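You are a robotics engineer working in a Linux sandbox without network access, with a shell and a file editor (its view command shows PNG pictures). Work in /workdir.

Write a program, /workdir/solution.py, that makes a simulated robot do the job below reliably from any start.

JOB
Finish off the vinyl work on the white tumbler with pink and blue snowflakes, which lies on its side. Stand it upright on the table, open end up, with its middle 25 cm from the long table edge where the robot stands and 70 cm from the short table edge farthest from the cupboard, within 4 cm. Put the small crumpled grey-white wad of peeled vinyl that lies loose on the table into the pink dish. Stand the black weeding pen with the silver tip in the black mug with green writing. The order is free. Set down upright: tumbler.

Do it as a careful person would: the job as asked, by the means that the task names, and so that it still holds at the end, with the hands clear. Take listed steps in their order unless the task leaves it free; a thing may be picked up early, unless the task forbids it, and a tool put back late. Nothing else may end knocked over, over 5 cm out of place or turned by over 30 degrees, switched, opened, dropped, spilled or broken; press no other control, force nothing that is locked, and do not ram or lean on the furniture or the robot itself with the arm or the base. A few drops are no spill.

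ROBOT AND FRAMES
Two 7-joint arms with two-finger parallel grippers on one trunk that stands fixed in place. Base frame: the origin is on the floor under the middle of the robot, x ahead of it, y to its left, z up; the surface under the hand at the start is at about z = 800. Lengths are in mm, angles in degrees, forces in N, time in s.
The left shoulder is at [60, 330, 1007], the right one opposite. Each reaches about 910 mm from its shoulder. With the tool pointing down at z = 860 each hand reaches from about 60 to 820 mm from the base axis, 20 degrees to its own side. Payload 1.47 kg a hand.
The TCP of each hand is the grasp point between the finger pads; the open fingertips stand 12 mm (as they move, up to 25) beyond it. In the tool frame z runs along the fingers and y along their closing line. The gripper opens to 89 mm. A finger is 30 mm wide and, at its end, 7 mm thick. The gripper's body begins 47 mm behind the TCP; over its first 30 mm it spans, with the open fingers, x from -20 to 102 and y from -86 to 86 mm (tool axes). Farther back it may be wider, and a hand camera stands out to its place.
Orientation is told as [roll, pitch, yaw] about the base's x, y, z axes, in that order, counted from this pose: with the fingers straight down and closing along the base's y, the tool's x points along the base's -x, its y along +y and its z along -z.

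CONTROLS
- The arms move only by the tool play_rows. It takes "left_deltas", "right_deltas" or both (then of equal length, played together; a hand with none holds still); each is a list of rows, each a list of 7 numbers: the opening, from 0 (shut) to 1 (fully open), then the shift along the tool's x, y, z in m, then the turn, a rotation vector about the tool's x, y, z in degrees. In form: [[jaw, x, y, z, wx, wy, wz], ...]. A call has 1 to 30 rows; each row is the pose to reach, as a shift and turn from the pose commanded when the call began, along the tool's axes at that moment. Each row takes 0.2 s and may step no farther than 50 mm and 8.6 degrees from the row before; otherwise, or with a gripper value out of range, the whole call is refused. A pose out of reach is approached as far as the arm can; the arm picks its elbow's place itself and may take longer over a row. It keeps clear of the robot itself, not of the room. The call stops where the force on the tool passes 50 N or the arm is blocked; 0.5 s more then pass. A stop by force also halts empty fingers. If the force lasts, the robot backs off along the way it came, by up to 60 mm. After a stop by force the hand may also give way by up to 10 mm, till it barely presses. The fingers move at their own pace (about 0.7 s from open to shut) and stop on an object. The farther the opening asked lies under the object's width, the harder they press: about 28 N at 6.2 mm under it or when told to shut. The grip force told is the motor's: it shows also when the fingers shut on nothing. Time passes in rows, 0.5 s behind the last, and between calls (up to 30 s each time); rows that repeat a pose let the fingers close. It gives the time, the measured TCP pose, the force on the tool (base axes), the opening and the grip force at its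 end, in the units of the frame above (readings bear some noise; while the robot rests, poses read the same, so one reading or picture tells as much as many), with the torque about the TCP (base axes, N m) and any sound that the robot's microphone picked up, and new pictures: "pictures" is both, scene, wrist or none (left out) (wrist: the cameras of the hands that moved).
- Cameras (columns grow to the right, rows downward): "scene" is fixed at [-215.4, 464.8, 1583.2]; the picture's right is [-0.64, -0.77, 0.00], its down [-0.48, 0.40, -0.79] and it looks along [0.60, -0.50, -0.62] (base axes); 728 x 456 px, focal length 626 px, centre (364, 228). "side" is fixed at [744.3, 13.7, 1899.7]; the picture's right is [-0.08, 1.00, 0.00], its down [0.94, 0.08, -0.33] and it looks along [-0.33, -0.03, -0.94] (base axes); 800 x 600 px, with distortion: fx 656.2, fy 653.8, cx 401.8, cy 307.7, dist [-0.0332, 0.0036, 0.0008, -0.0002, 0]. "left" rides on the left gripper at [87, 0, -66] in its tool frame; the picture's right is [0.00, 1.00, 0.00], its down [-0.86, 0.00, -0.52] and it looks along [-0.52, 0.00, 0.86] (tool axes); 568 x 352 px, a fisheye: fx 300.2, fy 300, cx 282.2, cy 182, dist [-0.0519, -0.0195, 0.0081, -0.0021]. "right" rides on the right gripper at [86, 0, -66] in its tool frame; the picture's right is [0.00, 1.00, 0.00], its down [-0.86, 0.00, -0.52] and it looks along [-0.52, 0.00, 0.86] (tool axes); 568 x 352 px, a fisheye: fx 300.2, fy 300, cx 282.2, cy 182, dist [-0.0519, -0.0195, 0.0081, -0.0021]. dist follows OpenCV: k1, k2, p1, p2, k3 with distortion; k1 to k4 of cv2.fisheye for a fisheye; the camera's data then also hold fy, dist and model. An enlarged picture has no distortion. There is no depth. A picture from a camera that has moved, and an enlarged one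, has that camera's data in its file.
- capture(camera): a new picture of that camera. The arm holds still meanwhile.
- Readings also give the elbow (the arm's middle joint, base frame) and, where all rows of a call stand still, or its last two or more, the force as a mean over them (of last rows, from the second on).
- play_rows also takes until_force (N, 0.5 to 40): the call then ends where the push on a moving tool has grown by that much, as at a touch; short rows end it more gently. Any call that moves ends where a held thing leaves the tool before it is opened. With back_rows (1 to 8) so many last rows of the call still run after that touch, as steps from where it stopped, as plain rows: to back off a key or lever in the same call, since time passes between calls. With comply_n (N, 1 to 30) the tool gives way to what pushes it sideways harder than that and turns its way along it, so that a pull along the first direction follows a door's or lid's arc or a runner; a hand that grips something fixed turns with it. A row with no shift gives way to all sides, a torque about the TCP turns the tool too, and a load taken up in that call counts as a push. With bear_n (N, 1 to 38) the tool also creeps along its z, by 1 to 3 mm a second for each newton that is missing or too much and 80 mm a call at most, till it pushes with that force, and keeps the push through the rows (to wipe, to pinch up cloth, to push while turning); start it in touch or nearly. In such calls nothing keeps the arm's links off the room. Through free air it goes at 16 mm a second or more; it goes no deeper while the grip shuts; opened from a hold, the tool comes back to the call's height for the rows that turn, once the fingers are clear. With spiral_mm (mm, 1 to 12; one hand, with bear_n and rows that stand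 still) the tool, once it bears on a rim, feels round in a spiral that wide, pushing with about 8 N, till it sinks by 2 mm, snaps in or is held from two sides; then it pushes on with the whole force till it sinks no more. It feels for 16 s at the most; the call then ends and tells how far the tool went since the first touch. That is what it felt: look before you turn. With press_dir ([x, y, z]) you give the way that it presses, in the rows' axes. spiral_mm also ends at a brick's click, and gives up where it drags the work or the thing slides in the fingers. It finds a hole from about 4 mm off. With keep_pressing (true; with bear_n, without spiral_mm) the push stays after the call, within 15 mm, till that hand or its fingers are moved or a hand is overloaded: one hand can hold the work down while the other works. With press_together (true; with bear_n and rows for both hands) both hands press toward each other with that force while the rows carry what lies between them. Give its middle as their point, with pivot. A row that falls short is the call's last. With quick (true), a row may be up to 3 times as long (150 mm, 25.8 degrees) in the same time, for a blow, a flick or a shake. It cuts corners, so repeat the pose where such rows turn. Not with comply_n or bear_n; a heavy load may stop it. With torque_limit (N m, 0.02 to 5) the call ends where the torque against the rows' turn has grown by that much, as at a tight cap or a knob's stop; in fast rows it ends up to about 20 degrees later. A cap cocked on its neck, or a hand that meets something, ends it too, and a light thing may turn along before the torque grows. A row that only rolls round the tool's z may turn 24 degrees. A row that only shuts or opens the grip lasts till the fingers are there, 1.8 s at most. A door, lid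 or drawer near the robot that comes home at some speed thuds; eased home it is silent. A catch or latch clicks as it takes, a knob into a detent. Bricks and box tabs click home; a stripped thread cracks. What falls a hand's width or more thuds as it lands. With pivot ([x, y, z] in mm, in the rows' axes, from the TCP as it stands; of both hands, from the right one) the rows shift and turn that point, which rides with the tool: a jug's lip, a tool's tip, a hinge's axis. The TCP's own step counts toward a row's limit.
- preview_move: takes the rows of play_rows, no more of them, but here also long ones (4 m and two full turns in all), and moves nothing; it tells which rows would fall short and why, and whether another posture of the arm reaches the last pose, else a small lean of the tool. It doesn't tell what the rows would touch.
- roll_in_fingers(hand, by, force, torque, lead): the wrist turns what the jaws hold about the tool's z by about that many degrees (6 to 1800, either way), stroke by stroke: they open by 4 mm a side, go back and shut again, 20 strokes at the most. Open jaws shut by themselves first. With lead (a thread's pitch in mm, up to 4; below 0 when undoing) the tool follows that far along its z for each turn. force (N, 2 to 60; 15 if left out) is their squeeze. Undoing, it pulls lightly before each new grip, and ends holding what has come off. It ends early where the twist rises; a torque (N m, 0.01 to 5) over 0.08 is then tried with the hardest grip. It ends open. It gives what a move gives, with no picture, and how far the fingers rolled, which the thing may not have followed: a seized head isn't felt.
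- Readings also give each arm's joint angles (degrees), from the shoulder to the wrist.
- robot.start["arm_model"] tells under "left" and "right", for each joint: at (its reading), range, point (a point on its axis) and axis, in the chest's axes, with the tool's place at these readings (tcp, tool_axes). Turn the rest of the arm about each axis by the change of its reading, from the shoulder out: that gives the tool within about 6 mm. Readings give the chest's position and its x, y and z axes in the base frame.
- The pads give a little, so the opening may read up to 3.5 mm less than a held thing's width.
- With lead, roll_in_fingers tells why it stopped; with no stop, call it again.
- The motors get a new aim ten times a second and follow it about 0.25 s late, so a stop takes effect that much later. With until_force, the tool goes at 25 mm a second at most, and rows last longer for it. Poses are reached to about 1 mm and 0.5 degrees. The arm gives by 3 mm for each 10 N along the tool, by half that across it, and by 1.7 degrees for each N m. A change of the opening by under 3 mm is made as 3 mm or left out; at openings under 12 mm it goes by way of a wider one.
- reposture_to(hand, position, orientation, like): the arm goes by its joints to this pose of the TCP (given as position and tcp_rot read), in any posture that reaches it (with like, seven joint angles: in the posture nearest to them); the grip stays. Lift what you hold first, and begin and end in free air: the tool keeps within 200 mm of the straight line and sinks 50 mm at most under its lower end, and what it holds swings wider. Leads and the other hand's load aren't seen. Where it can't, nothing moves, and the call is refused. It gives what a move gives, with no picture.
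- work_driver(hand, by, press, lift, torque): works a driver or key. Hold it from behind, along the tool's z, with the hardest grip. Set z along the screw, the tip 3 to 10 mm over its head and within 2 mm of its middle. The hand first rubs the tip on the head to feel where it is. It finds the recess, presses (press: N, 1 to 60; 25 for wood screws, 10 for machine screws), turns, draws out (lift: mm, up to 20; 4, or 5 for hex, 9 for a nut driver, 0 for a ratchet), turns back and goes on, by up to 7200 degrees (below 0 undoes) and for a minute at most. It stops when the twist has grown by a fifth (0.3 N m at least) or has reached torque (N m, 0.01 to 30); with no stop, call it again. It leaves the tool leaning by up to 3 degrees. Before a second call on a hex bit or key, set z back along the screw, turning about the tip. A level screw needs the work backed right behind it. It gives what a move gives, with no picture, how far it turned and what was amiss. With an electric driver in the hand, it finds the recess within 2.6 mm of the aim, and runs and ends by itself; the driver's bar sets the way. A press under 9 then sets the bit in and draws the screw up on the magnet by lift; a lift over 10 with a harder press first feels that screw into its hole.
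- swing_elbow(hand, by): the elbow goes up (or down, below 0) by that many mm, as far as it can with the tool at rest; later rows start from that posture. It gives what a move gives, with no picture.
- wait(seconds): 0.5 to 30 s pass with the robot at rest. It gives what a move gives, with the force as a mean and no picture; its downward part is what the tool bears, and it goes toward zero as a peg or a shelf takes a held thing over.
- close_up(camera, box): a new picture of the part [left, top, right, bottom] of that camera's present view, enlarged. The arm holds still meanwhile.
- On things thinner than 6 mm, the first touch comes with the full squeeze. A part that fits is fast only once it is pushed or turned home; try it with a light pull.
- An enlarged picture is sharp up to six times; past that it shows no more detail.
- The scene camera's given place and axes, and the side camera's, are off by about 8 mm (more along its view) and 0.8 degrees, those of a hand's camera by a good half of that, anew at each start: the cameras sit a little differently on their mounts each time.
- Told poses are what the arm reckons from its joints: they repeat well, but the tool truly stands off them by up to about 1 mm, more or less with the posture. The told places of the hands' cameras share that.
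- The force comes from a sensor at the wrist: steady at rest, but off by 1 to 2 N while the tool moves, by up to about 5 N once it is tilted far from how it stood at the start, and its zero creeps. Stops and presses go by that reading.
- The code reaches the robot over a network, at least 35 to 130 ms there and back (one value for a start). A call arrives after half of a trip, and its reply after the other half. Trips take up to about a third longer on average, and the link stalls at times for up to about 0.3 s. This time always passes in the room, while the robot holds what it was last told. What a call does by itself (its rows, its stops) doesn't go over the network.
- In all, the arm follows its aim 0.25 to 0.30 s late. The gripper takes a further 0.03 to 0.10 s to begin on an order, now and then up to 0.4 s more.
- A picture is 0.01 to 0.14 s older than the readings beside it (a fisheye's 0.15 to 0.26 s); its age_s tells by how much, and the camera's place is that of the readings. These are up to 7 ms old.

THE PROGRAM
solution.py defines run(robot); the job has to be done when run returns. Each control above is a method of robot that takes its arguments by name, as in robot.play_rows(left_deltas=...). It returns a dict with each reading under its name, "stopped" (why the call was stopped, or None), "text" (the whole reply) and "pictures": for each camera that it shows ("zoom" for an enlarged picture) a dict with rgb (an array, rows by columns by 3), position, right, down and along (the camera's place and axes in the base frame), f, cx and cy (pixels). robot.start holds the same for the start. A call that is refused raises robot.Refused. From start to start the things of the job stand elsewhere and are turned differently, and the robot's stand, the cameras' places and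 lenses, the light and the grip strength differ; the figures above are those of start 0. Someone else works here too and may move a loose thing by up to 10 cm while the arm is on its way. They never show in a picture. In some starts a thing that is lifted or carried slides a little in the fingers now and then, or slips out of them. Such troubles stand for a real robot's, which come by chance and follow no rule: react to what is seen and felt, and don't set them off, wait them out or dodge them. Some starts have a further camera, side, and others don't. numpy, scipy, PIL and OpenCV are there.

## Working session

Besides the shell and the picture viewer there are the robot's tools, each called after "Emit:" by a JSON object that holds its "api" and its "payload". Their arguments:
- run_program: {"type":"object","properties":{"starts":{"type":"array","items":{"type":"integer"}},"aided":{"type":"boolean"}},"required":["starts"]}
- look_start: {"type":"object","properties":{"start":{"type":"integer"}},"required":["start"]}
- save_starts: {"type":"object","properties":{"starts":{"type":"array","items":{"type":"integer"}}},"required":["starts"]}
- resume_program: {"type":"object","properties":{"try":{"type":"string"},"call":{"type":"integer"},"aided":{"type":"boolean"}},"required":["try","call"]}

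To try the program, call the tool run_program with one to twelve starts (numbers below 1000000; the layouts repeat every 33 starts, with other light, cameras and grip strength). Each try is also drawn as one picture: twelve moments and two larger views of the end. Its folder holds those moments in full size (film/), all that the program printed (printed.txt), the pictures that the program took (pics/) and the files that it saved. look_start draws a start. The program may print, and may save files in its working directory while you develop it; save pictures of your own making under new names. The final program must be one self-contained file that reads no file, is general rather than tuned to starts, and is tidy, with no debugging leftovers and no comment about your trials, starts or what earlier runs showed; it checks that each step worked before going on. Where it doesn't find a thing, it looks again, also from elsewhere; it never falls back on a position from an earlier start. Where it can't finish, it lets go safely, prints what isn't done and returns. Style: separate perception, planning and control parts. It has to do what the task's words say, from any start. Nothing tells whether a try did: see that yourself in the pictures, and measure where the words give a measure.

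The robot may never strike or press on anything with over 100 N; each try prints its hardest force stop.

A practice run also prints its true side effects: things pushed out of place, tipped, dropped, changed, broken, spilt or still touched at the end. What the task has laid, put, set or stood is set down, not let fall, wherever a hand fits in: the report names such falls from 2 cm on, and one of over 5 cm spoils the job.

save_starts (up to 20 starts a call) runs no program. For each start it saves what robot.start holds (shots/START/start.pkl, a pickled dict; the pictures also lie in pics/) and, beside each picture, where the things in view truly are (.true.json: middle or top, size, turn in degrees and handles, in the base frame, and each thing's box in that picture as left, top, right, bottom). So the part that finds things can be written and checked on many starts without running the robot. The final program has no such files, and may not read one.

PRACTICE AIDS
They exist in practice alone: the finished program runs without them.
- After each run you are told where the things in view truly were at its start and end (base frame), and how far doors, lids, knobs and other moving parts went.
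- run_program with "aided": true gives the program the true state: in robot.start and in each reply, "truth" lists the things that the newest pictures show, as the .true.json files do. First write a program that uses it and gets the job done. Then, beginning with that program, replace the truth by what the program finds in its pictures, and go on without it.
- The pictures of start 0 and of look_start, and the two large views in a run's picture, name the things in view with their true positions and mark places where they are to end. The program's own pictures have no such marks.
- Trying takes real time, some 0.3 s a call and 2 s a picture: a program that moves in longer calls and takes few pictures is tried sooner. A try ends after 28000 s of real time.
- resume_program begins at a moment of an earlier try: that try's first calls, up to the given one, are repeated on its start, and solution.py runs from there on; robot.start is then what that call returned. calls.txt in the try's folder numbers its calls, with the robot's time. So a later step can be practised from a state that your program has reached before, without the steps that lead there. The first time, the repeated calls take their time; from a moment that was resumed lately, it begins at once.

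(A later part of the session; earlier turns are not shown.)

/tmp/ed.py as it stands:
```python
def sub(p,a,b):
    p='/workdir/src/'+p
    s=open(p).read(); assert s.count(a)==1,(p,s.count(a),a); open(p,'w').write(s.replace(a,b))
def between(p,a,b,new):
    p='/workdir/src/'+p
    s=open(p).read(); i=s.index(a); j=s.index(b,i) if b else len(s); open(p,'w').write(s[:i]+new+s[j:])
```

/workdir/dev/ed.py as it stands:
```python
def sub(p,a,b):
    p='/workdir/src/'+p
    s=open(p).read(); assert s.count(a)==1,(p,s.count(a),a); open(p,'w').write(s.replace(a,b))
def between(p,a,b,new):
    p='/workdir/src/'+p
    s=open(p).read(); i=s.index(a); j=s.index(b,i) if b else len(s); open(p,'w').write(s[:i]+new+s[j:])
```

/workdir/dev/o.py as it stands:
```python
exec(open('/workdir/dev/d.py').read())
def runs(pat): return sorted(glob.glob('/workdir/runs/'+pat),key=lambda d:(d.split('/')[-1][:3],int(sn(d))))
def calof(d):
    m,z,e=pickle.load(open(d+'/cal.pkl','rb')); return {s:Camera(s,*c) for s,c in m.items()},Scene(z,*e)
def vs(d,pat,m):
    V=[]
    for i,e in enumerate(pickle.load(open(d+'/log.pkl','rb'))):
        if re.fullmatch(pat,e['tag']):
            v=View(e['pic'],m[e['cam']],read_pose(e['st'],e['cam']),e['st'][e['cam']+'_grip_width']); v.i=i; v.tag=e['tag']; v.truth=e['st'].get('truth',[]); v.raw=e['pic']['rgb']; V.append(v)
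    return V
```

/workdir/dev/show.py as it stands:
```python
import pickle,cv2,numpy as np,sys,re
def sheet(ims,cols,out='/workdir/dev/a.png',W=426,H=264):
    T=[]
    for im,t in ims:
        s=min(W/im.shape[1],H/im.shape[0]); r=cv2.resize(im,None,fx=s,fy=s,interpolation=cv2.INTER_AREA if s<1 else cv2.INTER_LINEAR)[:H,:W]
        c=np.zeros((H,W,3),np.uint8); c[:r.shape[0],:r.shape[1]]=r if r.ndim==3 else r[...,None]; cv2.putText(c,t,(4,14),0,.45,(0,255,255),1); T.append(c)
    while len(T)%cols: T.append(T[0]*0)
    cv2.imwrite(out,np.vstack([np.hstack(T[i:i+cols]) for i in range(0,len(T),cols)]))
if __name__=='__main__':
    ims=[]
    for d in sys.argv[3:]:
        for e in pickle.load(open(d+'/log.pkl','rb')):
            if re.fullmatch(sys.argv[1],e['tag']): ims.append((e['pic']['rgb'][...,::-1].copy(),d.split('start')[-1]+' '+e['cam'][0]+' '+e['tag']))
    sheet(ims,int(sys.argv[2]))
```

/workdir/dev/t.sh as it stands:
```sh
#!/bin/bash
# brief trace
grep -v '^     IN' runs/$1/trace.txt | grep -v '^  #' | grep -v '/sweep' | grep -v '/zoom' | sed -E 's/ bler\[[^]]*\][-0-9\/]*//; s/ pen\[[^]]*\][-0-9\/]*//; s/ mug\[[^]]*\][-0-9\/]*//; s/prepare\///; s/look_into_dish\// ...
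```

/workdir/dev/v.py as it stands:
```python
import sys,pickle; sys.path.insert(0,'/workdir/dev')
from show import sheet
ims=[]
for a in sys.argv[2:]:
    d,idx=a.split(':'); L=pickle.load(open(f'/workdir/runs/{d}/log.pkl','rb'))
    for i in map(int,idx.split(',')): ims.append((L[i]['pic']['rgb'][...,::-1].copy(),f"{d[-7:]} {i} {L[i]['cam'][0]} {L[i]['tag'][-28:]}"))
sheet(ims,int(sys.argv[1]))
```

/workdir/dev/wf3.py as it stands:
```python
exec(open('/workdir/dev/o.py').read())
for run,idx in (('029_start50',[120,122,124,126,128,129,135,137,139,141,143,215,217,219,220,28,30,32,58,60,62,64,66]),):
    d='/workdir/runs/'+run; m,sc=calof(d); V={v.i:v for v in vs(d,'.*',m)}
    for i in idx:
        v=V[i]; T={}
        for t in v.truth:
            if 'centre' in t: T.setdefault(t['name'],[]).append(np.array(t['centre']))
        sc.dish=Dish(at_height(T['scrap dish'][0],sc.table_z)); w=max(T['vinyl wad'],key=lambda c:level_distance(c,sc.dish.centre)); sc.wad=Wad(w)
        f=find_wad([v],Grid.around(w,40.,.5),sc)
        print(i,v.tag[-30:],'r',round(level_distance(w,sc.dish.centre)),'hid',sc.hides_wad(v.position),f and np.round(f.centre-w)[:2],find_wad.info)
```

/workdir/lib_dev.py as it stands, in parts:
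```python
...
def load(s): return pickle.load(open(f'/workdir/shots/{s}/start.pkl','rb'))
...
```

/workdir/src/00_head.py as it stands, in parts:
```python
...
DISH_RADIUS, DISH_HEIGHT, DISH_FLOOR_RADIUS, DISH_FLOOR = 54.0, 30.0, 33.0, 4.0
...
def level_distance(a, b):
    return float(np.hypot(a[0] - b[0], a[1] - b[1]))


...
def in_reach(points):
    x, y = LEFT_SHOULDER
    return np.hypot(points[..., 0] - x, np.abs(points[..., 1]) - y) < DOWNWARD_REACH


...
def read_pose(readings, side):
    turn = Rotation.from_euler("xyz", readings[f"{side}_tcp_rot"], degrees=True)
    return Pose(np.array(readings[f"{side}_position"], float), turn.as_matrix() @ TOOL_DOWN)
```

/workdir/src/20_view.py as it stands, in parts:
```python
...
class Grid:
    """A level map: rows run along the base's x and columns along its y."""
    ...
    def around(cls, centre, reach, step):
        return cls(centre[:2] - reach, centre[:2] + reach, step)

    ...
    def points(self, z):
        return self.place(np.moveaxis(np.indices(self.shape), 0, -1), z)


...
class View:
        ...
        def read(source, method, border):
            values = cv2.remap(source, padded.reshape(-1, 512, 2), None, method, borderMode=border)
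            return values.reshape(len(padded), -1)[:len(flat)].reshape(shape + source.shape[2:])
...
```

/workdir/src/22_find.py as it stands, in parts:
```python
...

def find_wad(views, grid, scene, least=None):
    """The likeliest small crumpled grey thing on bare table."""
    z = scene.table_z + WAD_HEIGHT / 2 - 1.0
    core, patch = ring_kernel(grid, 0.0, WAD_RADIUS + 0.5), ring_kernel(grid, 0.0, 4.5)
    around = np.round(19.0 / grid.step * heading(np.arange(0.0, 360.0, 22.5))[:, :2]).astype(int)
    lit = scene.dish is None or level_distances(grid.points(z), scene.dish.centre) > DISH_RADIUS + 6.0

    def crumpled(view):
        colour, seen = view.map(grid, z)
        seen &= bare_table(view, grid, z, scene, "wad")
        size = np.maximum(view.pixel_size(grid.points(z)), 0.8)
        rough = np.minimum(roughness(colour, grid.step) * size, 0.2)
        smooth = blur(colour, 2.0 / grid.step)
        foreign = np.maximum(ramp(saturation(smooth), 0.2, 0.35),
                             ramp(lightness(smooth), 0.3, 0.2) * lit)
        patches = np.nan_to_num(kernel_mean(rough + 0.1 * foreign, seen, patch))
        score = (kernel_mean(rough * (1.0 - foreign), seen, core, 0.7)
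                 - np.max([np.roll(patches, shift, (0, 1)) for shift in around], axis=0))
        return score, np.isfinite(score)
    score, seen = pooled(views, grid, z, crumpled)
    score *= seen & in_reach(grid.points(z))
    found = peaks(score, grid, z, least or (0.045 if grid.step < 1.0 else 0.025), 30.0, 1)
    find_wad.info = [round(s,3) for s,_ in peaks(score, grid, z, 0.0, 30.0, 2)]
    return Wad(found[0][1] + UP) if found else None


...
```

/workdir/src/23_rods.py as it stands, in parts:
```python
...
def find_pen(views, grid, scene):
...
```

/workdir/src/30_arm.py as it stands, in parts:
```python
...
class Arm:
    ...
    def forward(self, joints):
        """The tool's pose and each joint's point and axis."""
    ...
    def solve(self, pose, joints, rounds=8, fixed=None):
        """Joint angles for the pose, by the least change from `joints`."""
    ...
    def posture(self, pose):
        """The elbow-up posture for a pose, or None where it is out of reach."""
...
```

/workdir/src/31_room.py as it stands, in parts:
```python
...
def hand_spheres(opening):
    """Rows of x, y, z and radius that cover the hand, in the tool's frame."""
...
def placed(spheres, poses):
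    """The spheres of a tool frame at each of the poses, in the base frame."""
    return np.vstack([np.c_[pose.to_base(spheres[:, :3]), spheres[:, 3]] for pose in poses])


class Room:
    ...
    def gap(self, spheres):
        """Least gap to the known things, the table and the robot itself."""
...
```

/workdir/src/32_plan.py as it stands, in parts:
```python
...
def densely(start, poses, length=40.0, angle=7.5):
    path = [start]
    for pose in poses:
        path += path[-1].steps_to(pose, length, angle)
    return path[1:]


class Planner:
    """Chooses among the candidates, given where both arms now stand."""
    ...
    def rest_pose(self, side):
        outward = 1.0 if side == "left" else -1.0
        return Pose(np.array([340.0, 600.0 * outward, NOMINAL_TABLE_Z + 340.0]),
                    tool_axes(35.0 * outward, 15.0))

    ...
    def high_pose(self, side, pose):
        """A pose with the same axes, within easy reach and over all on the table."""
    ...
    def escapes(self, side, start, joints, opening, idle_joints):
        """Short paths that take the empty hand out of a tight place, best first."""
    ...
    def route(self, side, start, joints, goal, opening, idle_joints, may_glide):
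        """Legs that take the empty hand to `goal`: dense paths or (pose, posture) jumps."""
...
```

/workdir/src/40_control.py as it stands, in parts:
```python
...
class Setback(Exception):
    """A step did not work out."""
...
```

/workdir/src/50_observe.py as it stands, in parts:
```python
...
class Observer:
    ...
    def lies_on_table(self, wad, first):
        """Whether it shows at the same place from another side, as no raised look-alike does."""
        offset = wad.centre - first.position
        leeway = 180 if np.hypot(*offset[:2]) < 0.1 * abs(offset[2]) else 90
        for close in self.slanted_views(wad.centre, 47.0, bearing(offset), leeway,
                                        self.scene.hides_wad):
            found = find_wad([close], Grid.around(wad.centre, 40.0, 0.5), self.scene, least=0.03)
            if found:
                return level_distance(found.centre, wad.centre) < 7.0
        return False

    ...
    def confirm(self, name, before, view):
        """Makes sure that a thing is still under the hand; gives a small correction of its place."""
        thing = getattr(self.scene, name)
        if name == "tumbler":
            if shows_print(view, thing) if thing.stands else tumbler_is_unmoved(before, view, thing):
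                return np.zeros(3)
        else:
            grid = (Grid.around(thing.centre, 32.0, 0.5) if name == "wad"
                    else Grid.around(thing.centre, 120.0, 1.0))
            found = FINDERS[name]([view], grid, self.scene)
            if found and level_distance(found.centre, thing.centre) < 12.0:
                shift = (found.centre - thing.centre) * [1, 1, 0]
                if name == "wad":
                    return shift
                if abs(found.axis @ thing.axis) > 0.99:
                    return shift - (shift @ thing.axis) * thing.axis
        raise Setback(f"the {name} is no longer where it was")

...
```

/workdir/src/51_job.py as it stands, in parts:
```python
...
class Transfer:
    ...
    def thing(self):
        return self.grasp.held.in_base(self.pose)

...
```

```bash
cd /workdir; sed -i 's/| cut -c1-140/| grep -v "^NO ROUTE" | uniq | cut -c1-130 | tail -${2:-60}/' dev/t.sh; cat src/30_arm.py src/31_room.py; grep -B16 -m1 "SETBACK Setback('test" runs/030_start47/trace.txt | grep -v '^     IN' | cut -c1-200
```

```text
# ---------------------------------------------------------------------------
# Planning: the arm and the room
# ---------------------------------------------------------------------------

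class Arm:
    """Kinematic model of one arm."""

    def __init__(self, start, side):
        model = start["arm_model"][side]
        chest = np.array(start["chest axes"], float)
        origin = np.array(start["chest position"], float)
        self.known = np.array(model["at"], float)
        self.limits = np.array(model["range"], float)
        self.points = origin + np.array(model["point"]) @ chest
        self.axes = np.array([unit(axis) for axis in np.array(model["axis"]) @ chest])
        self.tool = Pose(origin + np.array(model["tcp"]) @ chest,
                         (np.array(model["tool_axes"]) @ chest).T)
        self.shoulder = self.points[0]

    def forward(self, joints):
        """The tool's pose and each joint's point and axis."""
        turn, shift = np.eye(3), np.zeros(3)
        points, axes = np.empty((7, 3)), np.empty((7, 3))
        for k in range(7):
            points[k], axes[k] = turn @ self.points[k] + shift, turn @ self.axes[k]
            turn = turn @ turn_about(self.axes[k], joints[k] - self.known[k])
            shift = points[k] - turn @ self.points[k]
        return Pose(turn @ self.tool.p + shift, turn @ self.tool.axes), points, axes

    def solve(self, pose, joints, rounds=8, fixed=None):
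        """Joint angles for the pose, by the least change from `joints`."""
        joints = np.array(joints, float)
        for _ in range(rounds):
            now, points, axes = self.forward(joints)
            miss = np.r_[(pose.p - now.p) / 300.0, np.radians(turn_between(now.axes, pose.axes))]
            size = np.linalg.norm(miss)
            if size < 2e-3:
                return joints
            jacobian = np.vstack([np.cross(axes, now.p - points).T / 300.0, axes.T])
            if fixed is not None:
                jacobian[:, fixed] = 0.0
            miss *= min(1.0, 0.5 / size)
            joints += np.degrees(jacobian.T @ np.linalg.solve(
                jacobian @ jacobian.T + 1e-3 * np.eye(6), miss))
        return None

    def room(self, joints):
        """Degrees left to a joint limit, a folded or stretched elbow or a straight wrist."""
        return float(min((joints - self.limits[:, 0]).min(), (self.limits[:, 1] - joints).min(),
                         174.0 - joints[3], joints[3] - 26.0, joints[5] - 12.0))

    def may_reach(self, pose):
        """A quick test that rules out what is far beyond the arm."""
        return np.linalg.norm(pose.backed(245.0).p - self.shoulder) < 725.0

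    def posture(self, pose):
        """The elbow-up posture for a pose, or None where it is out of reach."""
        if not self.may_reach(pose):
            return None
        joints = np.array([0.0, -10.0, 0.0, 100.0, 0.0, 80.0, 0.0])
        joints[0] = bearing(pose.backed(245.0).p - self.shoulder) * np.sign(self.axes[0, 2])
        now, _, axes = self.forward(joints)
        joints[6] = turn_between(now.axes, pose.axes) @ axes[6]
        joints = self.solve(pose, joints, rounds=30, fixed=2)
        if joints is None:
            return None
        joints[[0, 4, 6]] = wrap(joints[[0, 4, 6]])
        return joints if self.room(joints) > 4.0 else None

    def follow(self, joints, poses):
        """Postures along a dense path, or None where the arm can't follow it."""
        postures = []
        for pose in poses:
            joints = self.solve(pose, joints)
            if joints is None or self.room(joints) < 4.0:
                return None
            postures.append(joints)
        return postures

    def spheres(self, joints):
        """Rows of x, y, z and radius that cover the arm, from the wrist to the shoulder."""
        _, points, _ = self.forward(joints)
        along = np.linspace(0.0, 1.0, 5)[:, None]
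        forearm = points[4] + along * (points[3] - points[4])
        upper_arm = points[3] + along[1:4] * (self.shoulder - points[3])
        return np.c_[np.vstack([forearm, upper_arm]), [90.0] * 5 + [70.0] * 3]


def fingertip_reach(opening):
    """How far the fingertips stand beyond the TCP at an opening."""
    return float(np.interp(opening, [0, 13, 25, 40, 55, 71, 80, 89],
                           [24.4, 25.3, 25.1, 24.1, 22.0, 18.5, 15.7, 12.0]))


def hand_spheres(opening):
    """Rows of x, y, z and radius that cover the hand, in the tool's frame."""
    tip, pad = fingertip_reach(opening), opening / 2
    knuckle = np.array([0.0, np.interp(opening, [0, 40, 71, 89], [44, 62, 73, 78]),
                        np.interp(opening, [0, 40, 71, 89], [-44, -50, -60, -69])])
    root = np.array([0.0, pad + 8.0, tip - 42.0])
    half = [[x, pad + 3.5, tip - 3.5, 3.5] for x in (-11.5, 0.0, 11.5)]
    half += [[x, pad + 6.5, tip - back, 6.5] for x in (-8.5, 8.5) for back in (13, 24, 35)]
    half += [[*(root + share * (knuckle - root)), 11.0] for share in (0.1, 0.55, 1.0)]
    half += [[0, 32, -67, 23], [0, 24, -100, 31], [0, 14, -135, 40]]
    middle = [[0, 0, -69, 23], [-42, 0, -101, 24], [91, 0, -82, 22], [58, 0, -108, 14],
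              [0, 0, -180, 52], [0, 0, -235, 60]]
    half = np.array(half)
    return np.vstack([half, half * [1, -1, 1, 1], middle])


def placed(spheres, poses):
    """The spheres of a tool frame at each of the poses, in the base frame."""
    return np.vstack([np.c_[pose.to_base(spheres[:, :3]), spheres[:, 3]] for pose in poses])


class Room:
    """What one hand has to keep clear of."""

    WANTED = 25.0

    def __init__(self, scene, arms, idle_spheres, without=None):
        self.scene = scene
        self.things = scene.things(without)
        self.shoulders = [arm.shoulder for arm in arms.values()]
        self.idle = idle_spheres

    def gap(self, spheres):
        """Least gap to the known things, the table and the robot itself."""
        centres, radii = spheres[:, :3], spheres[:, 3]
        gaps = [thing.distance(centres) for thing in self.things]
        gaps.append(np.where(radii > 10.0, centres[:, 2] - self.scene.table_z, 1e3))
        gaps += [wall_distance(centres, shoulder, (0.0, -300.0), (0.0, 30.0)) - 95.0
                 for shoulder in self.shoulders]
        apart = np.linalg.norm(centres[:, None] - self.idle[:, :3], axis=-1) - self.idle[:, 3]
        gaps.append(apart.min(axis=1) - 20.0)
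        return float((np.min(gaps, axis=0) - radii).min())

    def cost(self, spheres, least=3.0):
        """Grows as the spheres come near anything; infinite where they touch."""
        gap = self.gap(spheres)
        if gap < least:
            return np.inf
        cost = 2.0 * max(0.0, self.WANTED - gap)
        if self.scene.clutter is not None:
            gap = (self.scene.clutter.distance(spheres[:, :3]) - spheres[:, 3]).min()
            cost += float(np.clip(self.WANTED - gap, 0.0, 100.0))
        return cost


  # 169 247.5 play r 30 [386.3, 57.1, 826.9] F [-0.4, 0.4, 2.1] w 0.0 22.6 
  # 170 254.2 play r 30 [414.9, 3.5, 826.7] F [0.0, 0.3, 1.1] w 0.0 22.8 
  # 171 258.7 play r 19 [432.9, -28.4, 827.3] F [0.1, 0.3, -0.1] w 0.0 22.7 
  # 172 265.0 play r 28 [301.6, 215.3, 834.3] F [-0.1, 0.2, 0.2] w 0.0 22.3 
  # 173 267.1 play r 7 [303.7, 216.4, 897.9] F [-0.2, -0.1, 0.3] w 0.0 22.1 
  # 174 268.9 play r 3 [303.5, 216.3, 897.6] F [0.2, -0.1, 0.1] w 87.6 0.0 
VIEW 38 right put_wad bler[638,113,837]-112/90 wad[442,-45,806]64/0 dish[467,-94,815]-1/0 pen[248,-41,807]-90/90 mug[232,-199,844]-56/0 wad[482,-94,811]-1/0
  # 176 270.9 play r 3 [303.4, 216.3, 897.6] F [0.2, 0.0, 0.1] w 0.0 23.2 
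  # 177 273.2 play r 9 [302.5, 215.9, 1002.2] F [-0.2, 0.0, -0.3] w 0.0 22.2 
SETBACK Setback('test')
```

```bash
cd /workdir; cat > /tmp/a.py <<'EOF'
exec(open('/workdir/dev/o.py').read())
d='/workdir/runs/030_start47'; m,sc=calof(d); L=pickle.load(open(d+'/log.pkl','rb'))
st=L[40]['st']; P=Planner(st,sc); arm=P.arms['right']; j=np.array(st['right_joint angles']); print(j,arm.room(j),arm.limits.T)
print(L[38]['st']['right_joint angles'],L[37]['st']['right_joint angles'], st['left_position'])
start=read_pose(st,'right'); print(arm.forward(j)[0].p,start.p, arm.posture(start))
room=P.room('right',idle_joints=np.array(st['left_joint angles'])); print(room.gap(placed(hand_spheres(0),[start])))
print(P.high_pose('right',start).p)
EOF
python3 /tmp/a.py; grep -n -A3 'stopped\|fall' runs/030_start47/trace.txt | grep -v 'NO ROUTE\|TRAVEL' | tail -5 | cut -c1-300
```

```text
[ 75.7  59.4  -3.4  21.5 -19.  118.6  39.3] -4.5 [[-175. -116. -175.   -3. -175.  -95. -175.]
 [ 175.  118.  175.  181.  175.  178.  175.]]
[74.4, 48.7, -0.7, 57.2, -18.9, 95.0, 47.8] [46.3, 16.4, 10.2, 104.9, -3.5, 58.8, -32.0] [339.6, 599.9, 1139.7]
[ 303.22  216.01 1001.89] [ 302.5  215.9 1002.2] None
11.292017271721136
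[ 234.41  -19.8  1128.02]
--
163:  # 156 212.3 play r 15 [367.6, 117.0, 855.8] F [-0.1, 0.3, 0.1] w 0.0 21.4 stopped in row 5 (right hand): the held thing left the tool; the commanded pose is now the
164-     IN wad [ 66.9 -47.8  49.8] tilt 0 z 800.0
165-  # 157 214.2 play r 6 [367.6, 117.3, 827.0] F [-0.2, 0.3, 0.0] w 0.0 21.9 
166-     IN wad [ 66.6 -47.8  20.8] tilt 0 z 800.0
```

```bash
cd /workdir; cat > /tmp/e.py <<'EOF'
exec(open('/workdir/dev/ed.py').read())
sub('30_arm.py','''        postures = []
        for pose in poses:
            joints = self.solve(pose, joints)
            if joints is None or self.room(joints) < 4.0:''','''        postures, least = [], min(4.0, self.room(joints) - 1.0)
        for pose in poses:
            joints = self.solve(pose, joints)
            if joints is None or self.room(joints) < least:''')
EOF
python3 /tmp/e.py; cat >> /tmp/a.py <<'EOF'
k=dict(side='right',start=start,joints=j,opening=0.,idle_joints=np.array(st['left_joint angles']))
r=P.route(goal=P.rest_pose('right'),may_glide=True,**k); print(r and [len(x) for x in r]); print(len(list(P.escapes(**k))))
EOF
python3 /tmp/a.py | tail -2; dev/t.sh 030_start50 200 | awk '/sees_wad_under_rim -> True/{f=1} f' | head -70
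```

```text
None
0
sees_wad_under_rim -> True  7.2s
nudge -> (left (P[358.6  76.3 915.3] x53 z0 t0 P[358.6  76.3 845.3] x53 z0 t0 P[381.7  58.8 845.3] x53 z0 t0))  
===== wad
VIEW 121 left wad/dish/examine wad[384,72,806]-51/0 dish[433,20,815]45/0 wad[443,31,811]45/0
find_dish -> [431.1  18.7 799.9] (0.95) 
dish_contents -> (([441.1  29.7 809.9]) ()) ((0.96 0.01) ()) 
VIEW 123 left wad/examine wad[384,72,806]-51/0 dish[433,20,815]45/0 wad[443,31,811]45/0
find_wad -> [382.8  71.7 805.9] (0.115 0.01) 
VIEW 125 left wad/examine/lies_on_table wad[384,72,806]-51/0 dish[433,20,815]45/0 wad[443,31,811]45/0
find_wad -> [388.8  70.2 805.9] (0.04 0.004) 
lies_on_table -> True  4.6s
pick wad -> (right Grasp P[382.8  71.7 826.7] x135 z0 t0 o38)  3.0s
VIEW 127 right take wad[384,72,806]-51/0 dish[433,20,815]45/0 wad[443,31,811]45/0
find_wad -> [404.3  52.7 805.9] (0.053 0.043) 
SETBACK Setback('the wad is no longer where it was')
VIEW 128 right check/wad/is_in_place/dish/examine wad[384,72,806]-51/0 dish[433,20,815]45/0 wad[443,31,811]45/0
find_dish -> [433.8  21.3 799.9] (0.92) 
dish_contents -> (([442.3  32.3 809.9]) ()) ((0.98 0.03) ()) 
is_in_place wad -> False  6.1s
===== wad
VIEW 130 right wad/dish/examine wad[384,72,806]-51/0 dish[433,20,815]45/0 wad[443,31,811]45/0
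find_dish -> [433.8  21.3 799.9] (0.92) 
dish_contents -> (([442.3  32.3 809.9]) ()) ((0.98 0.03) ()) 
VIEW 132 right wad/examine wad[384,72,806]-51/0 dish[433,20,815]45/0 wad[443,31,811]45/0
find_wad -> [383.9  74.3 805.9] (0.067 0.012) 
VIEW 134 right wad/examine/lies_on_table wad[384,72,806]-51/0 dish[433,20,815]45/0 wad[443,31,811]45/0
find_wad -> [381.4  72.3 805.9] (0.038) 
lies_on_table -> True  5.4s
pick wad -> (right Grasp P[384.4  73.8 828.9] x-45 z-45 t10 o38)  4.0s
VIEW 136 right take wad[384,72,806]-51/0 dish[433,20,815]45/0 wad[443,31,811]45/0
find_wad -> [387.4  71.8 805.9] (0.081) 
confirm wad -> [ 3.5 -2.5  0. ]  
lower_to_touch right P[387.9  71.3 828.9] x-45 z-45 t10 -> -1.78  5.0s
SETBACK Setback('the wad slipped out of the fingers')
VIEW 137 right check/wad/is_in_place/dish/examine wad[408,80,806]82/88 dish[438,17,815]43/0 wad[448,28,811]43/0
find_dish -> [438.2  18.7 799.9] (0.92) 
dish_contents -> (([447.2  29.7 809.9]) ()) ((0.98 0.03) ()) 
is_in_place wad -> False  5.3s
real 623.6023104190826
```

```bash
cd /workdir; python3 dev/v.py 3 030_start50:127,136,125; grep -A22 'VIEW 136' runs/030_start50/trace.txt | cut -c1-170 | grep -v VIEW; cat >> /tmp/a.py <<'EOF'
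jj=j
for p in densely(start,[P.high_pose('right',start)]):
    jj=arm.solve(p,jj); print(None if jj is None else (jj,arm.room(jj)), room.gap(placed(hand_spheres(0),[p])))
    if jj is None: break
EOF
python3 /tmp/a.py | tail -8
```

```text
find_wad -> [387.4  71.8 805.9] (0.081) 
confirm wad -> [ 3.5 -2.5  0. ]  
  # 467 520.0 play r 1 [380.3, 79.9, 893.0] F [-0.2, 0.0, 0.1] w 38.4 0.0 
  # 468 523.0 play r 8 [387.8, 71.3, 833.8] F [-0.1, 0.1, 0.1] w 38.4 0.1 
  # 469 526.4 play r 24 [387.8, 71.0, 827.1] F [-0.2, 0.1, 0.4] w 38.4 0.1 stopped in row 14 (right hand): the force on the tool changed by as much as was asked; the
lower_to_touch right P[387.9  71.3 828.9] x-45 z-45 t10 -> -1.78  5.0s
  # 470 527.2 play r 1 [387.7, 71.0, 828.4] F [-0.1, 0.3, -0.3] w 38.4 0.0 
  # 471 528.2 play r 1 [387.7, 71.1, 828.9] F [-0.4, 0.0, -0.1] w 22.4 0.0 
  # 472 529.0 play r 1 [387.7, 71.1, 828.9] F [-0.1, 0.3, -0.1] w 19.6 0.3 
  # 473 530.4 play r 1 [387.7, 71.1, 828.9] F [-0.3, 0.4, 0.0] w 15.7 0.0 
  # 474 531.2 play r 1 [387.7, 71.1, 828.9] F [-0.3, 0.3, -0.1] w 14.3 16.8 
  # 475 532.4 play r 3 [387.7, 71.1, 828.9] F [-0.1, 0.3, 0.2] w 17.1 0.1 
  # 476 533.8 play r 3 [388.1, 72.5, 832.4] F [-1.1, 0.5, 6.3] w 11.2 28.0 
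  # 477 534.9 play r 3 [388.7, 70.8, 859.4] F [-0.3, -0.1, -0.2] w 0.0 20.6 stopped in row 3 (right hand): the held thing left the tool; the commanded pose is now the
     IN wad [ -2.4 -19.8  54. ] tilt 88 z 794.0
  # 478 537.3 play r 9 [388.3, 70.7, 989.4] F [0.1, 0.3, -0.3] w 0.0 20.5 
     IN wad [-25.2 -19.5 181.9] tilt 88 z 794.0
SETBACK Setback('the wad slipped out of the fingers')
  # 480 540.5 play r 12 [445.5, 31.6, 1001.8] F [-0.2, -0.4, 0.0] w 0.0 20.6 
     IN wad [-50.6   5.  183.9] tilt 0 z 804.0
  # 481 542.3 play r 3 [445.4, 32.0, 1001.8] F [-0.3, -0.3, -0.2] w 88.8 0.1 
0
(array([ 76.  ,  73.89,  -0.41,  -9.68, -26.06, 134.5 ,  32.57]), -35.684693357504) 9.238618657658236
(array([ 76.13,  78.23,  -2.39, -22.46, -27.81, 142.38,  27.82]), -48.46244061727579) 15.712437621113253
(array([ 75.8 ,  80.45,  -4.65, -31.72, -29.45, 148.98,  23.24]), -57.721861675753345) 18.30670723138158
(array([ 75.02,  81.4 ,  -7.31, -39.09, -31.05, 155.  ,  18.42]), -65.08931739239645) 28.02824731816702
(array([ 73.72,  81.32, -10.48, -45.07, -32.57, 160.68,  13.16]), -71.07279188020172) 44.64831157151022
(array([ 71.79,  80.27, -14.23, -49.94, -33.9 , 166.13,   7.3 ]), -75.93761282398638) 59.1725179671669
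(array([ 69.05,  78.22, -18.67, -53.84, -34.83, 171.45,   0.71]), -79.83648236022842) 76.5195683809215
```

View /workdir/dev/a.png

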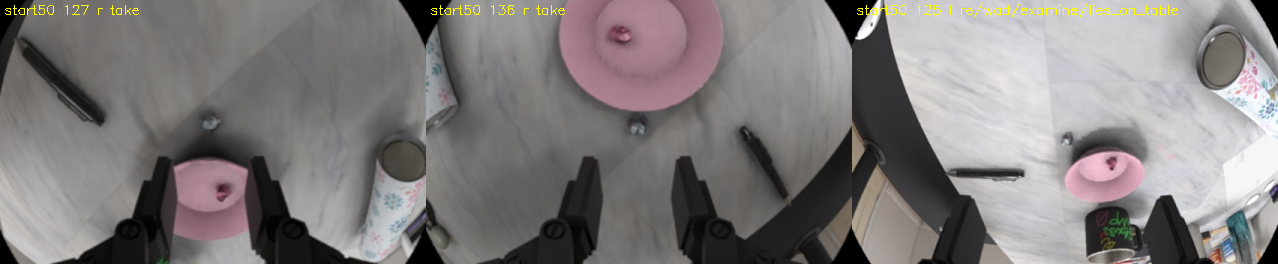

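```bash
cd /workdir; cat > /tmp/e.py <<'EOF'
exec(open('/workdir/dev/ed.py').read())
sub('30_arm.py','''        for pose in poses:
            joints = self.solve(pose, joints)
            if joints is None or self.room(joints) < least:''','''        joints = np.array(joints, float)
        joints[3] = max(joints[3], 30.0)  # an outstretched elbow bends the usual way
        for pose in poses:
            joints = self.solve(pose, joints)
            if joints is None or self.room(joints) < least:''')
sub('22_find.py','''    score *= seen & in_reach(grid.points(z))
''','''    score *= seen & in_reach(grid.points(z)) & lit
''')
sub('22_find.py','> DISH_RADIUS + 6.0\n','> DISH_RADIUS + 4.0\n')
sub('22_find.py','''def find_wad(views, grid, scene, least=None):
    """The likeliest small crumpled grey thing on bare table."""''','''def find_wad(views, grid, scene, expected=False):
    """The likeliest small crumpled grey thing on bare table; less will do where it is expected."""''')
sub('22_find.py','''least or (0.045 if grid.step < 1.0 else 0.025)''','''0.025 if grid.step >= 1.0 else 0.03 if expected else 0.045''')
sub('50_observe.py','self.scene, least=0.03)','self.scene, expected=True)')
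between('50_observe.py','''        else:
            grid = (Grid.around(thing.centre, 32.0''','''        raise Setback(f"the {name} is no longer''','''        elif name == "wad":
            found = find_wad([view], Grid.around(thing.centre, 32.0, 0.5), self.scene, expected=True)
            if found and level_distance(found.centre, thing.centre) < 12.0:
                return (found.centre - thing.centre) * [1, 1, 0]
        else:
            found = find_pen([view], Grid.around(thing.centre, 120.0, 1.0), self.scene)
            if (found and level_distance(found.centre, thing.centre) < 12.0
                    and abs(found.axis @ thing.axis) > 0.99):
                shift = (found.centre - thing.centre) * [1, 1, 0]
                return shift - (shift @ thing.axis) * thing.axis
''')
EOF
python3 /tmp/e.py; python3 /tmp/a.py | sed -n '7,8p'; sed -i "s/for run,idx in (.*/for run,idx in (('029_start50',[120,122,124,126,128,135,141,143]),('030_start50',[124,126,127,133,135,136])):/" dev/wf3.py; python3 dev/wf3.py; dev/t.sh 030_start41 400 | awk '/SETBACK Setback..test/{f=1} f' | grep -v '^find_wad -> None\|^dish_contents\|^find_dish' | cut -c1-110 | uniq | awk 'NR<8 || /under_rim|nudge|=====|SETB|lies_on_table ->|pick/'
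```

```text
[8, 2, 6]
1
120 prepare/wad/examine/zoom r 64 hid True [-2.  3.] [0.089, 0.019]
122 wad/examine/lies_on_table/zoom r 64 hid False None [0.034]
124 wad/examine/lies_on_table/zoom r 64 hid False None [0.041]
126 wad/examine/lies_on_table/zoom r 64 hid False [ 0. -1.] [0.053, 0.001]
128 wad/examine/lies_on_table/zoom r 64 hid True [-5.  0.] [0.088]
135 prepare/wad/examine/zoom r 64 hid False [0. 0.] [0.086, 0.003]
141 wad/examine/lies_on_table/zoom r 64 hid False None [0.044]
143 wad/examine/lies_on_table/zoom r 64 hid False None [0.039]
124 prepare/wad/examine/zoom r 71 hid False [-2. -0.] [0.115, 0.005]
126 wad/examine/lies_on_table/zoom r 71 hid False None [0.041, 0.003]
127 take r 71 hid False None [0.043, 0.002]
133 prepare/wad/examine/zoom r 71 hid False [0. 2.] [0.065, 0.005]
135 wad/examine/lies_on_table/zoom r 71 hid False None [0.037]
136 take r 71 hid False [ 3. -1.] [0.086, 0.007]
SETBACK Setback('test')
VIEW 120 right check/wad/is_in_place/dish/examine wad[424,67,806]-22/0 dish[454,28,815]69/0 wad[459,42,811]69/
is_in_place wad -> False  5.0s
===== wad
VIEW 122 right wad/dish/examine wad[424,67,806]-22/0 dish[454,28,815]69/0 wad[459,42,811]69/0
VIEW 124 right wad/examine wad[424,67,806]-22/0 dish[454,28,815]69/0 wad[459,42,811]69/0
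find_wad -> [421.8  68.5 805.4] (0.036 0.012) 
SETBACK Setback('the wad was not found')
VIEW 204 left free_wad/sees_wad_under_rim wad[424,67,806]-22/0 dish[454,28,815]69/0 wad[459,42,811]69/0
find_wad_under_rim -> None ((0.00536 [510.7   2.1 805.4])) 
VIEW 206 left free_wad/sees_wad_under_rim wad[424,67,806]-22/0 dish[454,28,815]69/0 wad[459,42,811]69/0
find_wad_under_rim -> None ((0.00281 [519.7  30.1 805.4])) 
VIEW 208 left free_wad/sees_wad_under_rim wad[424,67,806]-22/0 dish[454,28,815]69/0 wad[459,42,811]69/0
find_wad_under_rim -> [418.7  64.6 805.4] ((0.0552 [418.7  64.6 805.4])) 
sees_wad_under_rim -> True  19.3s
nudge -> (left (P[404.7  79.4 914.8] x43 z0 t0 P[404.7  79.4 844.8] x43 z0 t0 P[424.7  58.3 844.8] x43 z0 t0))
```

```bash
cd /workdir; sed -i '/^Job.ROUNDS=1/d' exp/rim.py; cat src/*.py exp/spy.py exp/rim.py > solution.py; python3 -c "import solution"
```

```text
(no output)
```

Emit:
{"api": "run_program", "payload": {"starts": [50,47,41], "aided": true}}

```text
start 50: the program ran to its end; ended at 758 s after 646 calls; force stops 0; side effects: none; picture: runs/031_start50/film.png
truly, at the start (base frame, mm): snowflake tumbler middle [638.0, 163.0, 837.0], turned -112.0 degrees; craft table top [630.0, 150.0, 800.0], turned -90.0 degrees; vinyl wad middle [277.0, 204.0, 806.0], turned -47.0 degrees; scrap dish middle [416.0, 33.0, 815.0], turned 46.0 degrees; weeding pen middle [248.0, 9.0, 807.0], turned -90.0 degrees; steel mug middle [469.0, -137.0, 844.0], turned 86.0 degrees; vinyl overhang middle [542.0, 201.0, 836.0], its own corners [[538.0, 202.0, 800.0], [538.0, 202.0, 800.0], [546.0, 199.0, 800.0], [546.0, 199.0, 800.0]], 39% lying open; weeding pen button middle [315.0, 10.0, 806.0], slid to -0.0 (shut 0.0, open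 5.0); resin ball middle [502.0, 479.0, 823.0], turned -90.0 degrees; vinyl wad middle [426.0, 44.0, 811.0], turned 46.0 degrees; eye bolt middle [550.0, 484.0, 808.0], turned 100.0 degrees; long vinyl strip middle [603.0, 149.0, 812.0], its own corners [[644.0, 120.0, 826.0], [550.0, 185.0, 802.0], [554.0, 189.0, 801.0], [645.0, 121.0, 821.0]], 100% lying open; tumbler cradle middle [545.0, -270.0, 821.0], turned -90.0 degrees; resin ball middle [620.0, 473.0, 826.0], turned -90.0 degrees
truly, at the end (base frame, mm): snowflake tumbler middle [638.0, 163.0, 837.0], turned -112.0 degrees; craft table top [630.0, 150.0, 800.0], turned -90.0 degrees; vinyl wad middle [412.0, 0.0, 810.0], turned -28.0 degrees; scrap dish middle [420.0, 16.0, 815.0], turned 48.0 degrees; weeding pen middle [248.0, 9.0, 807.0], turned -90.0 degrees; steel mug middle [469.0, -137.0, 844.0], turned 86.0 degrees; epoxy cup middle [485.0, 650.0, 831.0], turned -90.0 degrees; resin ball middle [502.0, 479.0, 823.0], turned -90.0 degrees; microfibre cloth middle [543.0, -608.0, 803.0], its own corners [[466.0, -533.0, 803.0], [470.0, -680.0, 805.0], [617.0, -680.0, 804.0], [613.0, -533.0, 803.0]], 100% lying open; eye bolt middle [550.0, 484.0, 808.0], turned 100.0 degrees; paint brush middle [545.0, -480.0, 804.0], turned -2.0 degrees; vinyl squeegee middle [490.0, -401.0, 805.0], turned -82.0 degrees; epoxy brush middle [465.0, 840.0, 804.0], turned -87.0 degrees; heat gun switch middle [639.0, 735.0, 857.0], turned to -12.0 degrees (shut -12.0, open 12.0); resin ball middle [620.0, 473.0, 826.0], turned -90.0 degrees; heat gun middle [613.0, 735.0, 827.0], turned -90.0 degrees
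truly, parts that move: weeding pen button slides from 0 (shut) to 5 (open) mm: -0 at the start, -0 to -0 on the way, -0 at the end; UV lamp key slides from 0 (shut) to 2 (open) mm: -0 at the start, -0 to -0 on the way, -0 at the end; heat gun switch turns from -12 (shut) to 12 (open) degrees: -12 at the start, -12 to -12 on the way, -12 at the end; kitchen scale tare button slides from 0 (shut) to 2 (open) mm: -0 at the start, -0 to -0 on the way, -0 at the end; epoxy hardener pump slides from 0 (shut) to 16 (open) mm: -0 at the start, -0 to -0 on the way, -0 at the end
wad r [50, 15]
Setback: test
Setback: the wad was not found
Setback: the wad began to roll between the fingers
Setback: the wad slipped out of the fingers
Setback: the fingers did not close on the wad
Done: put the wad of vinyl into the pink dish

start 47: the program ran to its end; ended at 434 s after 309 calls; force stops 0; side effects: none; picture: runs/031_start47/film.png
truly, at the start (base frame, mm): snowflake tumbler middle [638.0, 113.0, 837.0], turned -112.0 degrees; craft table top [630.0, 100.0, 800.0], turned -90.0 degrees; vinyl wad middle [319.0, 120.0, 806.0], turned -16.0 degrees; scrap dish middle [467.0, -94.0, 815.0], turned -1.0 degrees; weeding pen middle [248.0, -41.0, 807.0], turned -90.0 degrees; steel mug middle [232.0, -199.0, 844.0], turned -56.0 degrees; vinyl overhang middle [542.0, 151.0, 836.0], its own corners [[537.0, 152.0, 800.0], [538.0, 152.0, 800.0], [546.0, 149.0, 800.0], [546.0, 149.0, 800.0]], 39% lying open; vinyl wad middle [482.0, -94.0, 811.0], turned -1.0 degrees
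truly, at the end (base frame, mm): snowflake tumbler middle [638.0, 113.0, 837.0], turned -112.0 degrees; craft table top [630.0, 100.0, 800.0], turned -90.0 degrees; vinyl wad middle [450.0, -118.0, 807.0], turned -121.0 degrees; scrap dish middle [465.0, -118.0, 815.0], turned 0.0 degrees; weeding pen middle [248.0, -41.0, 807.0], turned -90.0 degrees; steel mug middle [232.0, -199.0, 844.0], turned -56.0 degrees; epoxy cup middle [485.0, 600.0, 831.0], turned -90.0 degrees; resin ball middle [502.0, 429.0, 823.0], turned -90.0 degrees; paint brush middle [545.0, -530.0, 804.0], turned -2.0 degrees; microfibre cloth middle [543.0, -658.0, 803.0], its own corners [[466.0, -583.0, 803.0], [470.0, -730.0, 805.0], [617.0, -730.0, 804.0], [613.0, -583.0, 803.0]], 100% lying open; vinyl squeegee middle [490.0, -451.0, 805.0], turned -82.0 degrees; epoxy brush middle [465.0, 790.0, 804.0], turned -87.0 degrees; heat gun switch middle [639.0, 685.0, 857.0], turned to -12.0 degrees (shut -12.0, open 12.0); eye bolt middle [550.0, 434.0, 808.0], turned 100.0 degrees; heat gun middle [613.0, 685.0, 827.0], turned -90.0 degrees
truly, parts that move: UV lamp key slides from 0 (shut) to 2 (open) mm: -0 at the start, -0 to -0 on the way, -0 at the end; heat gun switch turns from -12 (shut) to 12 (open) degrees: -12 at the start, -12 to -12 on the way, -12 at the end; weeding pen button slides from 0 (shut) to 5 (open) mm: -0 at the start, -0 to -0 on the way, -0 at the end; kitchen scale tare button slides from 0 (shut) to 2 (open) mm: -0 at the start, -0 to -0 on the way, -0 at the end
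Setback: the wad began to roll between the fingers
Setback: the wad slipped out of the fingers
Setback: the wad began to roll between the fingers
wad r [54, 15]
Setback: test
Setback: no hand can take the wad where it is
Done: put the wad of vinyl into the pink dish

start 41: the program ran to its end; ended at 1492 s after 1420 calls; force stops 0; side effects: none; picture: runs/031_start41/film.png
truly, at the start (base frame, mm): snowflake tumbler middle [688.0, 113.0, 837.0], turned -112.0 degrees; craft table top [680.0, 100.0, 800.0], turned -90.0 degrees; vinyl wad middle [246.0, 270.0, 806.0], turned 12.0 degrees; scrap dish middle [454.0, 28.0, 815.0], turned 69.0 degrees; weeding pen middle [298.0, -41.0, 807.0], turned -90.0 degrees; steel mug middle [368.0, -222.0, 844.0], turned 132.0 degrees; vinyl wad middle [459.0, 42.0, 811.0], turned 69.0 degrees; vinyl overhang middle [592.0, 151.0, 836.0], its own corners [[587.0, 152.0, 800.0], [588.0, 152.0, 800.0], [596.0, 149.0, 800.0], [596.0, 149.0, 800.0]], 39% lying open
truly, at the end (base frame, mm): snowflake tumbler middle [688.0, 113.0, 837.0], turned -112.0 degrees; craft table top [680.0, 100.0, 800.0], turned -90.0 degrees; vinyl wad middle [464.0, -2.0, 810.0], turned -62.0 degrees; scrap dish middle [471.0, 6.0, 815.0], turned 65.0 degrees; weeding pen middle [298.0, -41.0, 807.0], turned -90.0 degrees; steel mug middle [368.0, -222.0, 844.0], turned 132.0 degrees; epoxy cup middle [535.0, 600.0, 831.0], turned -90.0 degrees; resin ball middle [552.0, 429.0, 823.0], turned -90.0 degrees; vinyl squeegee middle [540.0, -451.0, 805.0], turned -82.0 degrees; epoxy brush middle [515.0, 790.0, 804.0], turned -87.0 degrees; paint brush middle [595.0, -530.0, 804.0], turned -2.0 degrees; microfibre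 cloth middle [593.0, -658.0, 803.0], its own corners [[516.0, -583.0, 803.0], [520.0, -730.0, 805.0], [667.0, -730.0, 804.0], [663.0, -583.0, 803.0]], 100% lying open; eye bolt middle [600.0, 434.0, 808.0], turned 100.0 degrees
truly, parts that move: heat gun switch turns from -12 (shut) to 12 (open) degrees: -12 at the start, -12 to -12 on the way, -12 at the end; weeding pen button slides from 0 (shut) to 5 (open) mm: -0 at the start, -0 to -0 on the way, -0 at the end; kitchen scale tare button slides from 0 (shut) to 2 (open) mm: -0 at the start, -0 to -0 on the way, -0 at the end; UV lamp key slides from 0 (shut) to 2 (open) mm: -0 at the start, -0 to -0 on the way, -0 at the end; UV lamp tray slides from 0 (shut) to 85 (open) mm: 0 at the start, 0 to 0 on the way, 0 at the end
Setback: the wad was not found
Setback: the wad was not found
Setback: the wad was not found
wad r [51, 15]
Setback: test
Setback: no hand can take the wad where it is
Setback: the wad was not found
Done: put the wad of vinyl into the pink dish
```

```bash
cd /workdir; dev/t.sh 031_start41 2000 | awk '/SETBACK Setback..test/{exit} {print}' | grep -v '^dish_contents\|^find_dish\|dish/examine' | sed -E 's/ dish\[.*//' | cut -c1-100 | head -48; echo; dev/t.sh 031_start41 2000 | awk '/SETBACK Setback..test/{exit} {print}' | grep -c .; dev/t.sh 030_start41 2000 | awk '/SETBACK Setback..test/{exit} {print}' | grep 'SETB\|lies_on_table ->\|=====\|pick' 
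```

```text
calibrate -> 802 (3187 0.861) 8.9s
calibrate -> 802 (3298 0.822) 6.5s
find_edges -> (([ 1. -0.  0.] 231) ([-0. -1. -0.] -948)) (0.881 0.526 0.0813) 3.3s
find_lying_tumbler -> Rod[686.5 113.3 839.1] b158 z0.00 (0.862 0.607 [684.  118.  861.3] 160 ..) 8.6
find_mug -> Mug[ 358.  -234.   802.1] h28.0 ((0.62 0.47) (0.37 0.04) (0.36 0.04)) 2.1s
find_pen -> Rod[303.  -39.  808.1] b-1 z0.00 (0.908 0.848 0.9 1.24) 5.3s
find_wad -> [250.  270.  808.1] (0.052 0.031) 2.0s
===== wad
VIEW 16 left wad/examine wad[246,270,806]12/0
find_wad -> [247.4 265.8 808.1] (0.119 0.004) 
VIEW 18 left wad/examine/lies_on_table wad[246,270,806]12/0
find_wad -> [250.9 272.8 808.1] (0.122 0.006) 
lies_on_table -> False  5.6s
find_wad -> [250.  270.  808.1] (0.071 0.024) 1.8s
VIEW 32 left wad/examine wad[246,270,806]12/0
find_wad -> [245.8 276.8 808.1] (0.14 0.003) 
VIEW 34 left wad/examine/lies_on_table wad[246,270,806]12/0
find_wad -> [249.8 266.3 808.1] (0.114 0.006) 
lies_on_table -> False  5.5s
find_wad -> [252.  256.  808.1] (0.053 0.024) 1.7s
VIEW 36 left wad/examine wad[246,270,806]12/0
find_wad -> None (0.005 0.003) 
find_wad -> None (0.009 0.005) 
VIEW 38 left wad/examine wad[246,270,806]12/0
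find_wad -> None (0.034 0.003) 
find_wad -> None (0.022 0.012) 
VIEW 40 left wad/examine wad[246,270,806]12/0
find_wad -> [241.  281.6 808.1] (0.062 0.003) 
VIEW 42 left wad/examine wad[246,270,806]12/0
find_wad -> [241.6 281.1 808.1] (0.064 0.004) 
VIEW 44 left wad/examine/lies_on_table wad[246,270,806]12/0
find_wad -> None (0.017 0.002) 
VIEW 46 left wad/examine/lies_on_table wad[246,270,806]12/0
find_wad -> None (0.017 0) 
VIEW 48 left wad/examine/lies_on_table wad[246,270,806]12/0
find_wad -> [248.1 257.1 808.1] (0.066 0.001) 
lies_on_table -> False  14.7s
find_wad -> None (0.024 0.019) 1.6s
find_wad -> [250.  268.  808.1] (0.038 0.028) 1.7s
VIEW 64 left wad/examine wad[246,270,806]12/0
find_wad -> [245.8 275.8 808.1] (0.14 0.003) 
VIEW 66 left wad/examine/lies_on_table wad[246,270,806]12/0
find_wad -> [249.8 266.3 808.1] (0.113 0.005) 
lies_on_table -> False  6.7s
find_wad -> [604.  178.  808.1] (0.028 0.025) 1.6s
VIEW 68 left wad/examine wad[246,270,806]12/0
find_wad -> None (0.007 0.003) 
find_wad -> None (0.012 0.009) 

255
===== wad
lies_on_table -> True  8.0s
pick wad -> (right Grasp P[248.4 266.9 826.2] x30 z0 t0 o38)  6.0s
SETBACK Setback('the wad began to roll between the fingers')
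===== wad
lies_on_table -> False  6.4s
lies_on_table -> False  6.5s
lies_on_table -> False  17.1s
lies_on_table -> False  6.1s
SETBACK Setback('the wad was not found')
===== wad
lies_on_table -> True  6.0s
pick wad -> (right Grasp P[248.3 267.  826.2] x120 z0 t0 o38)  4.7s
```

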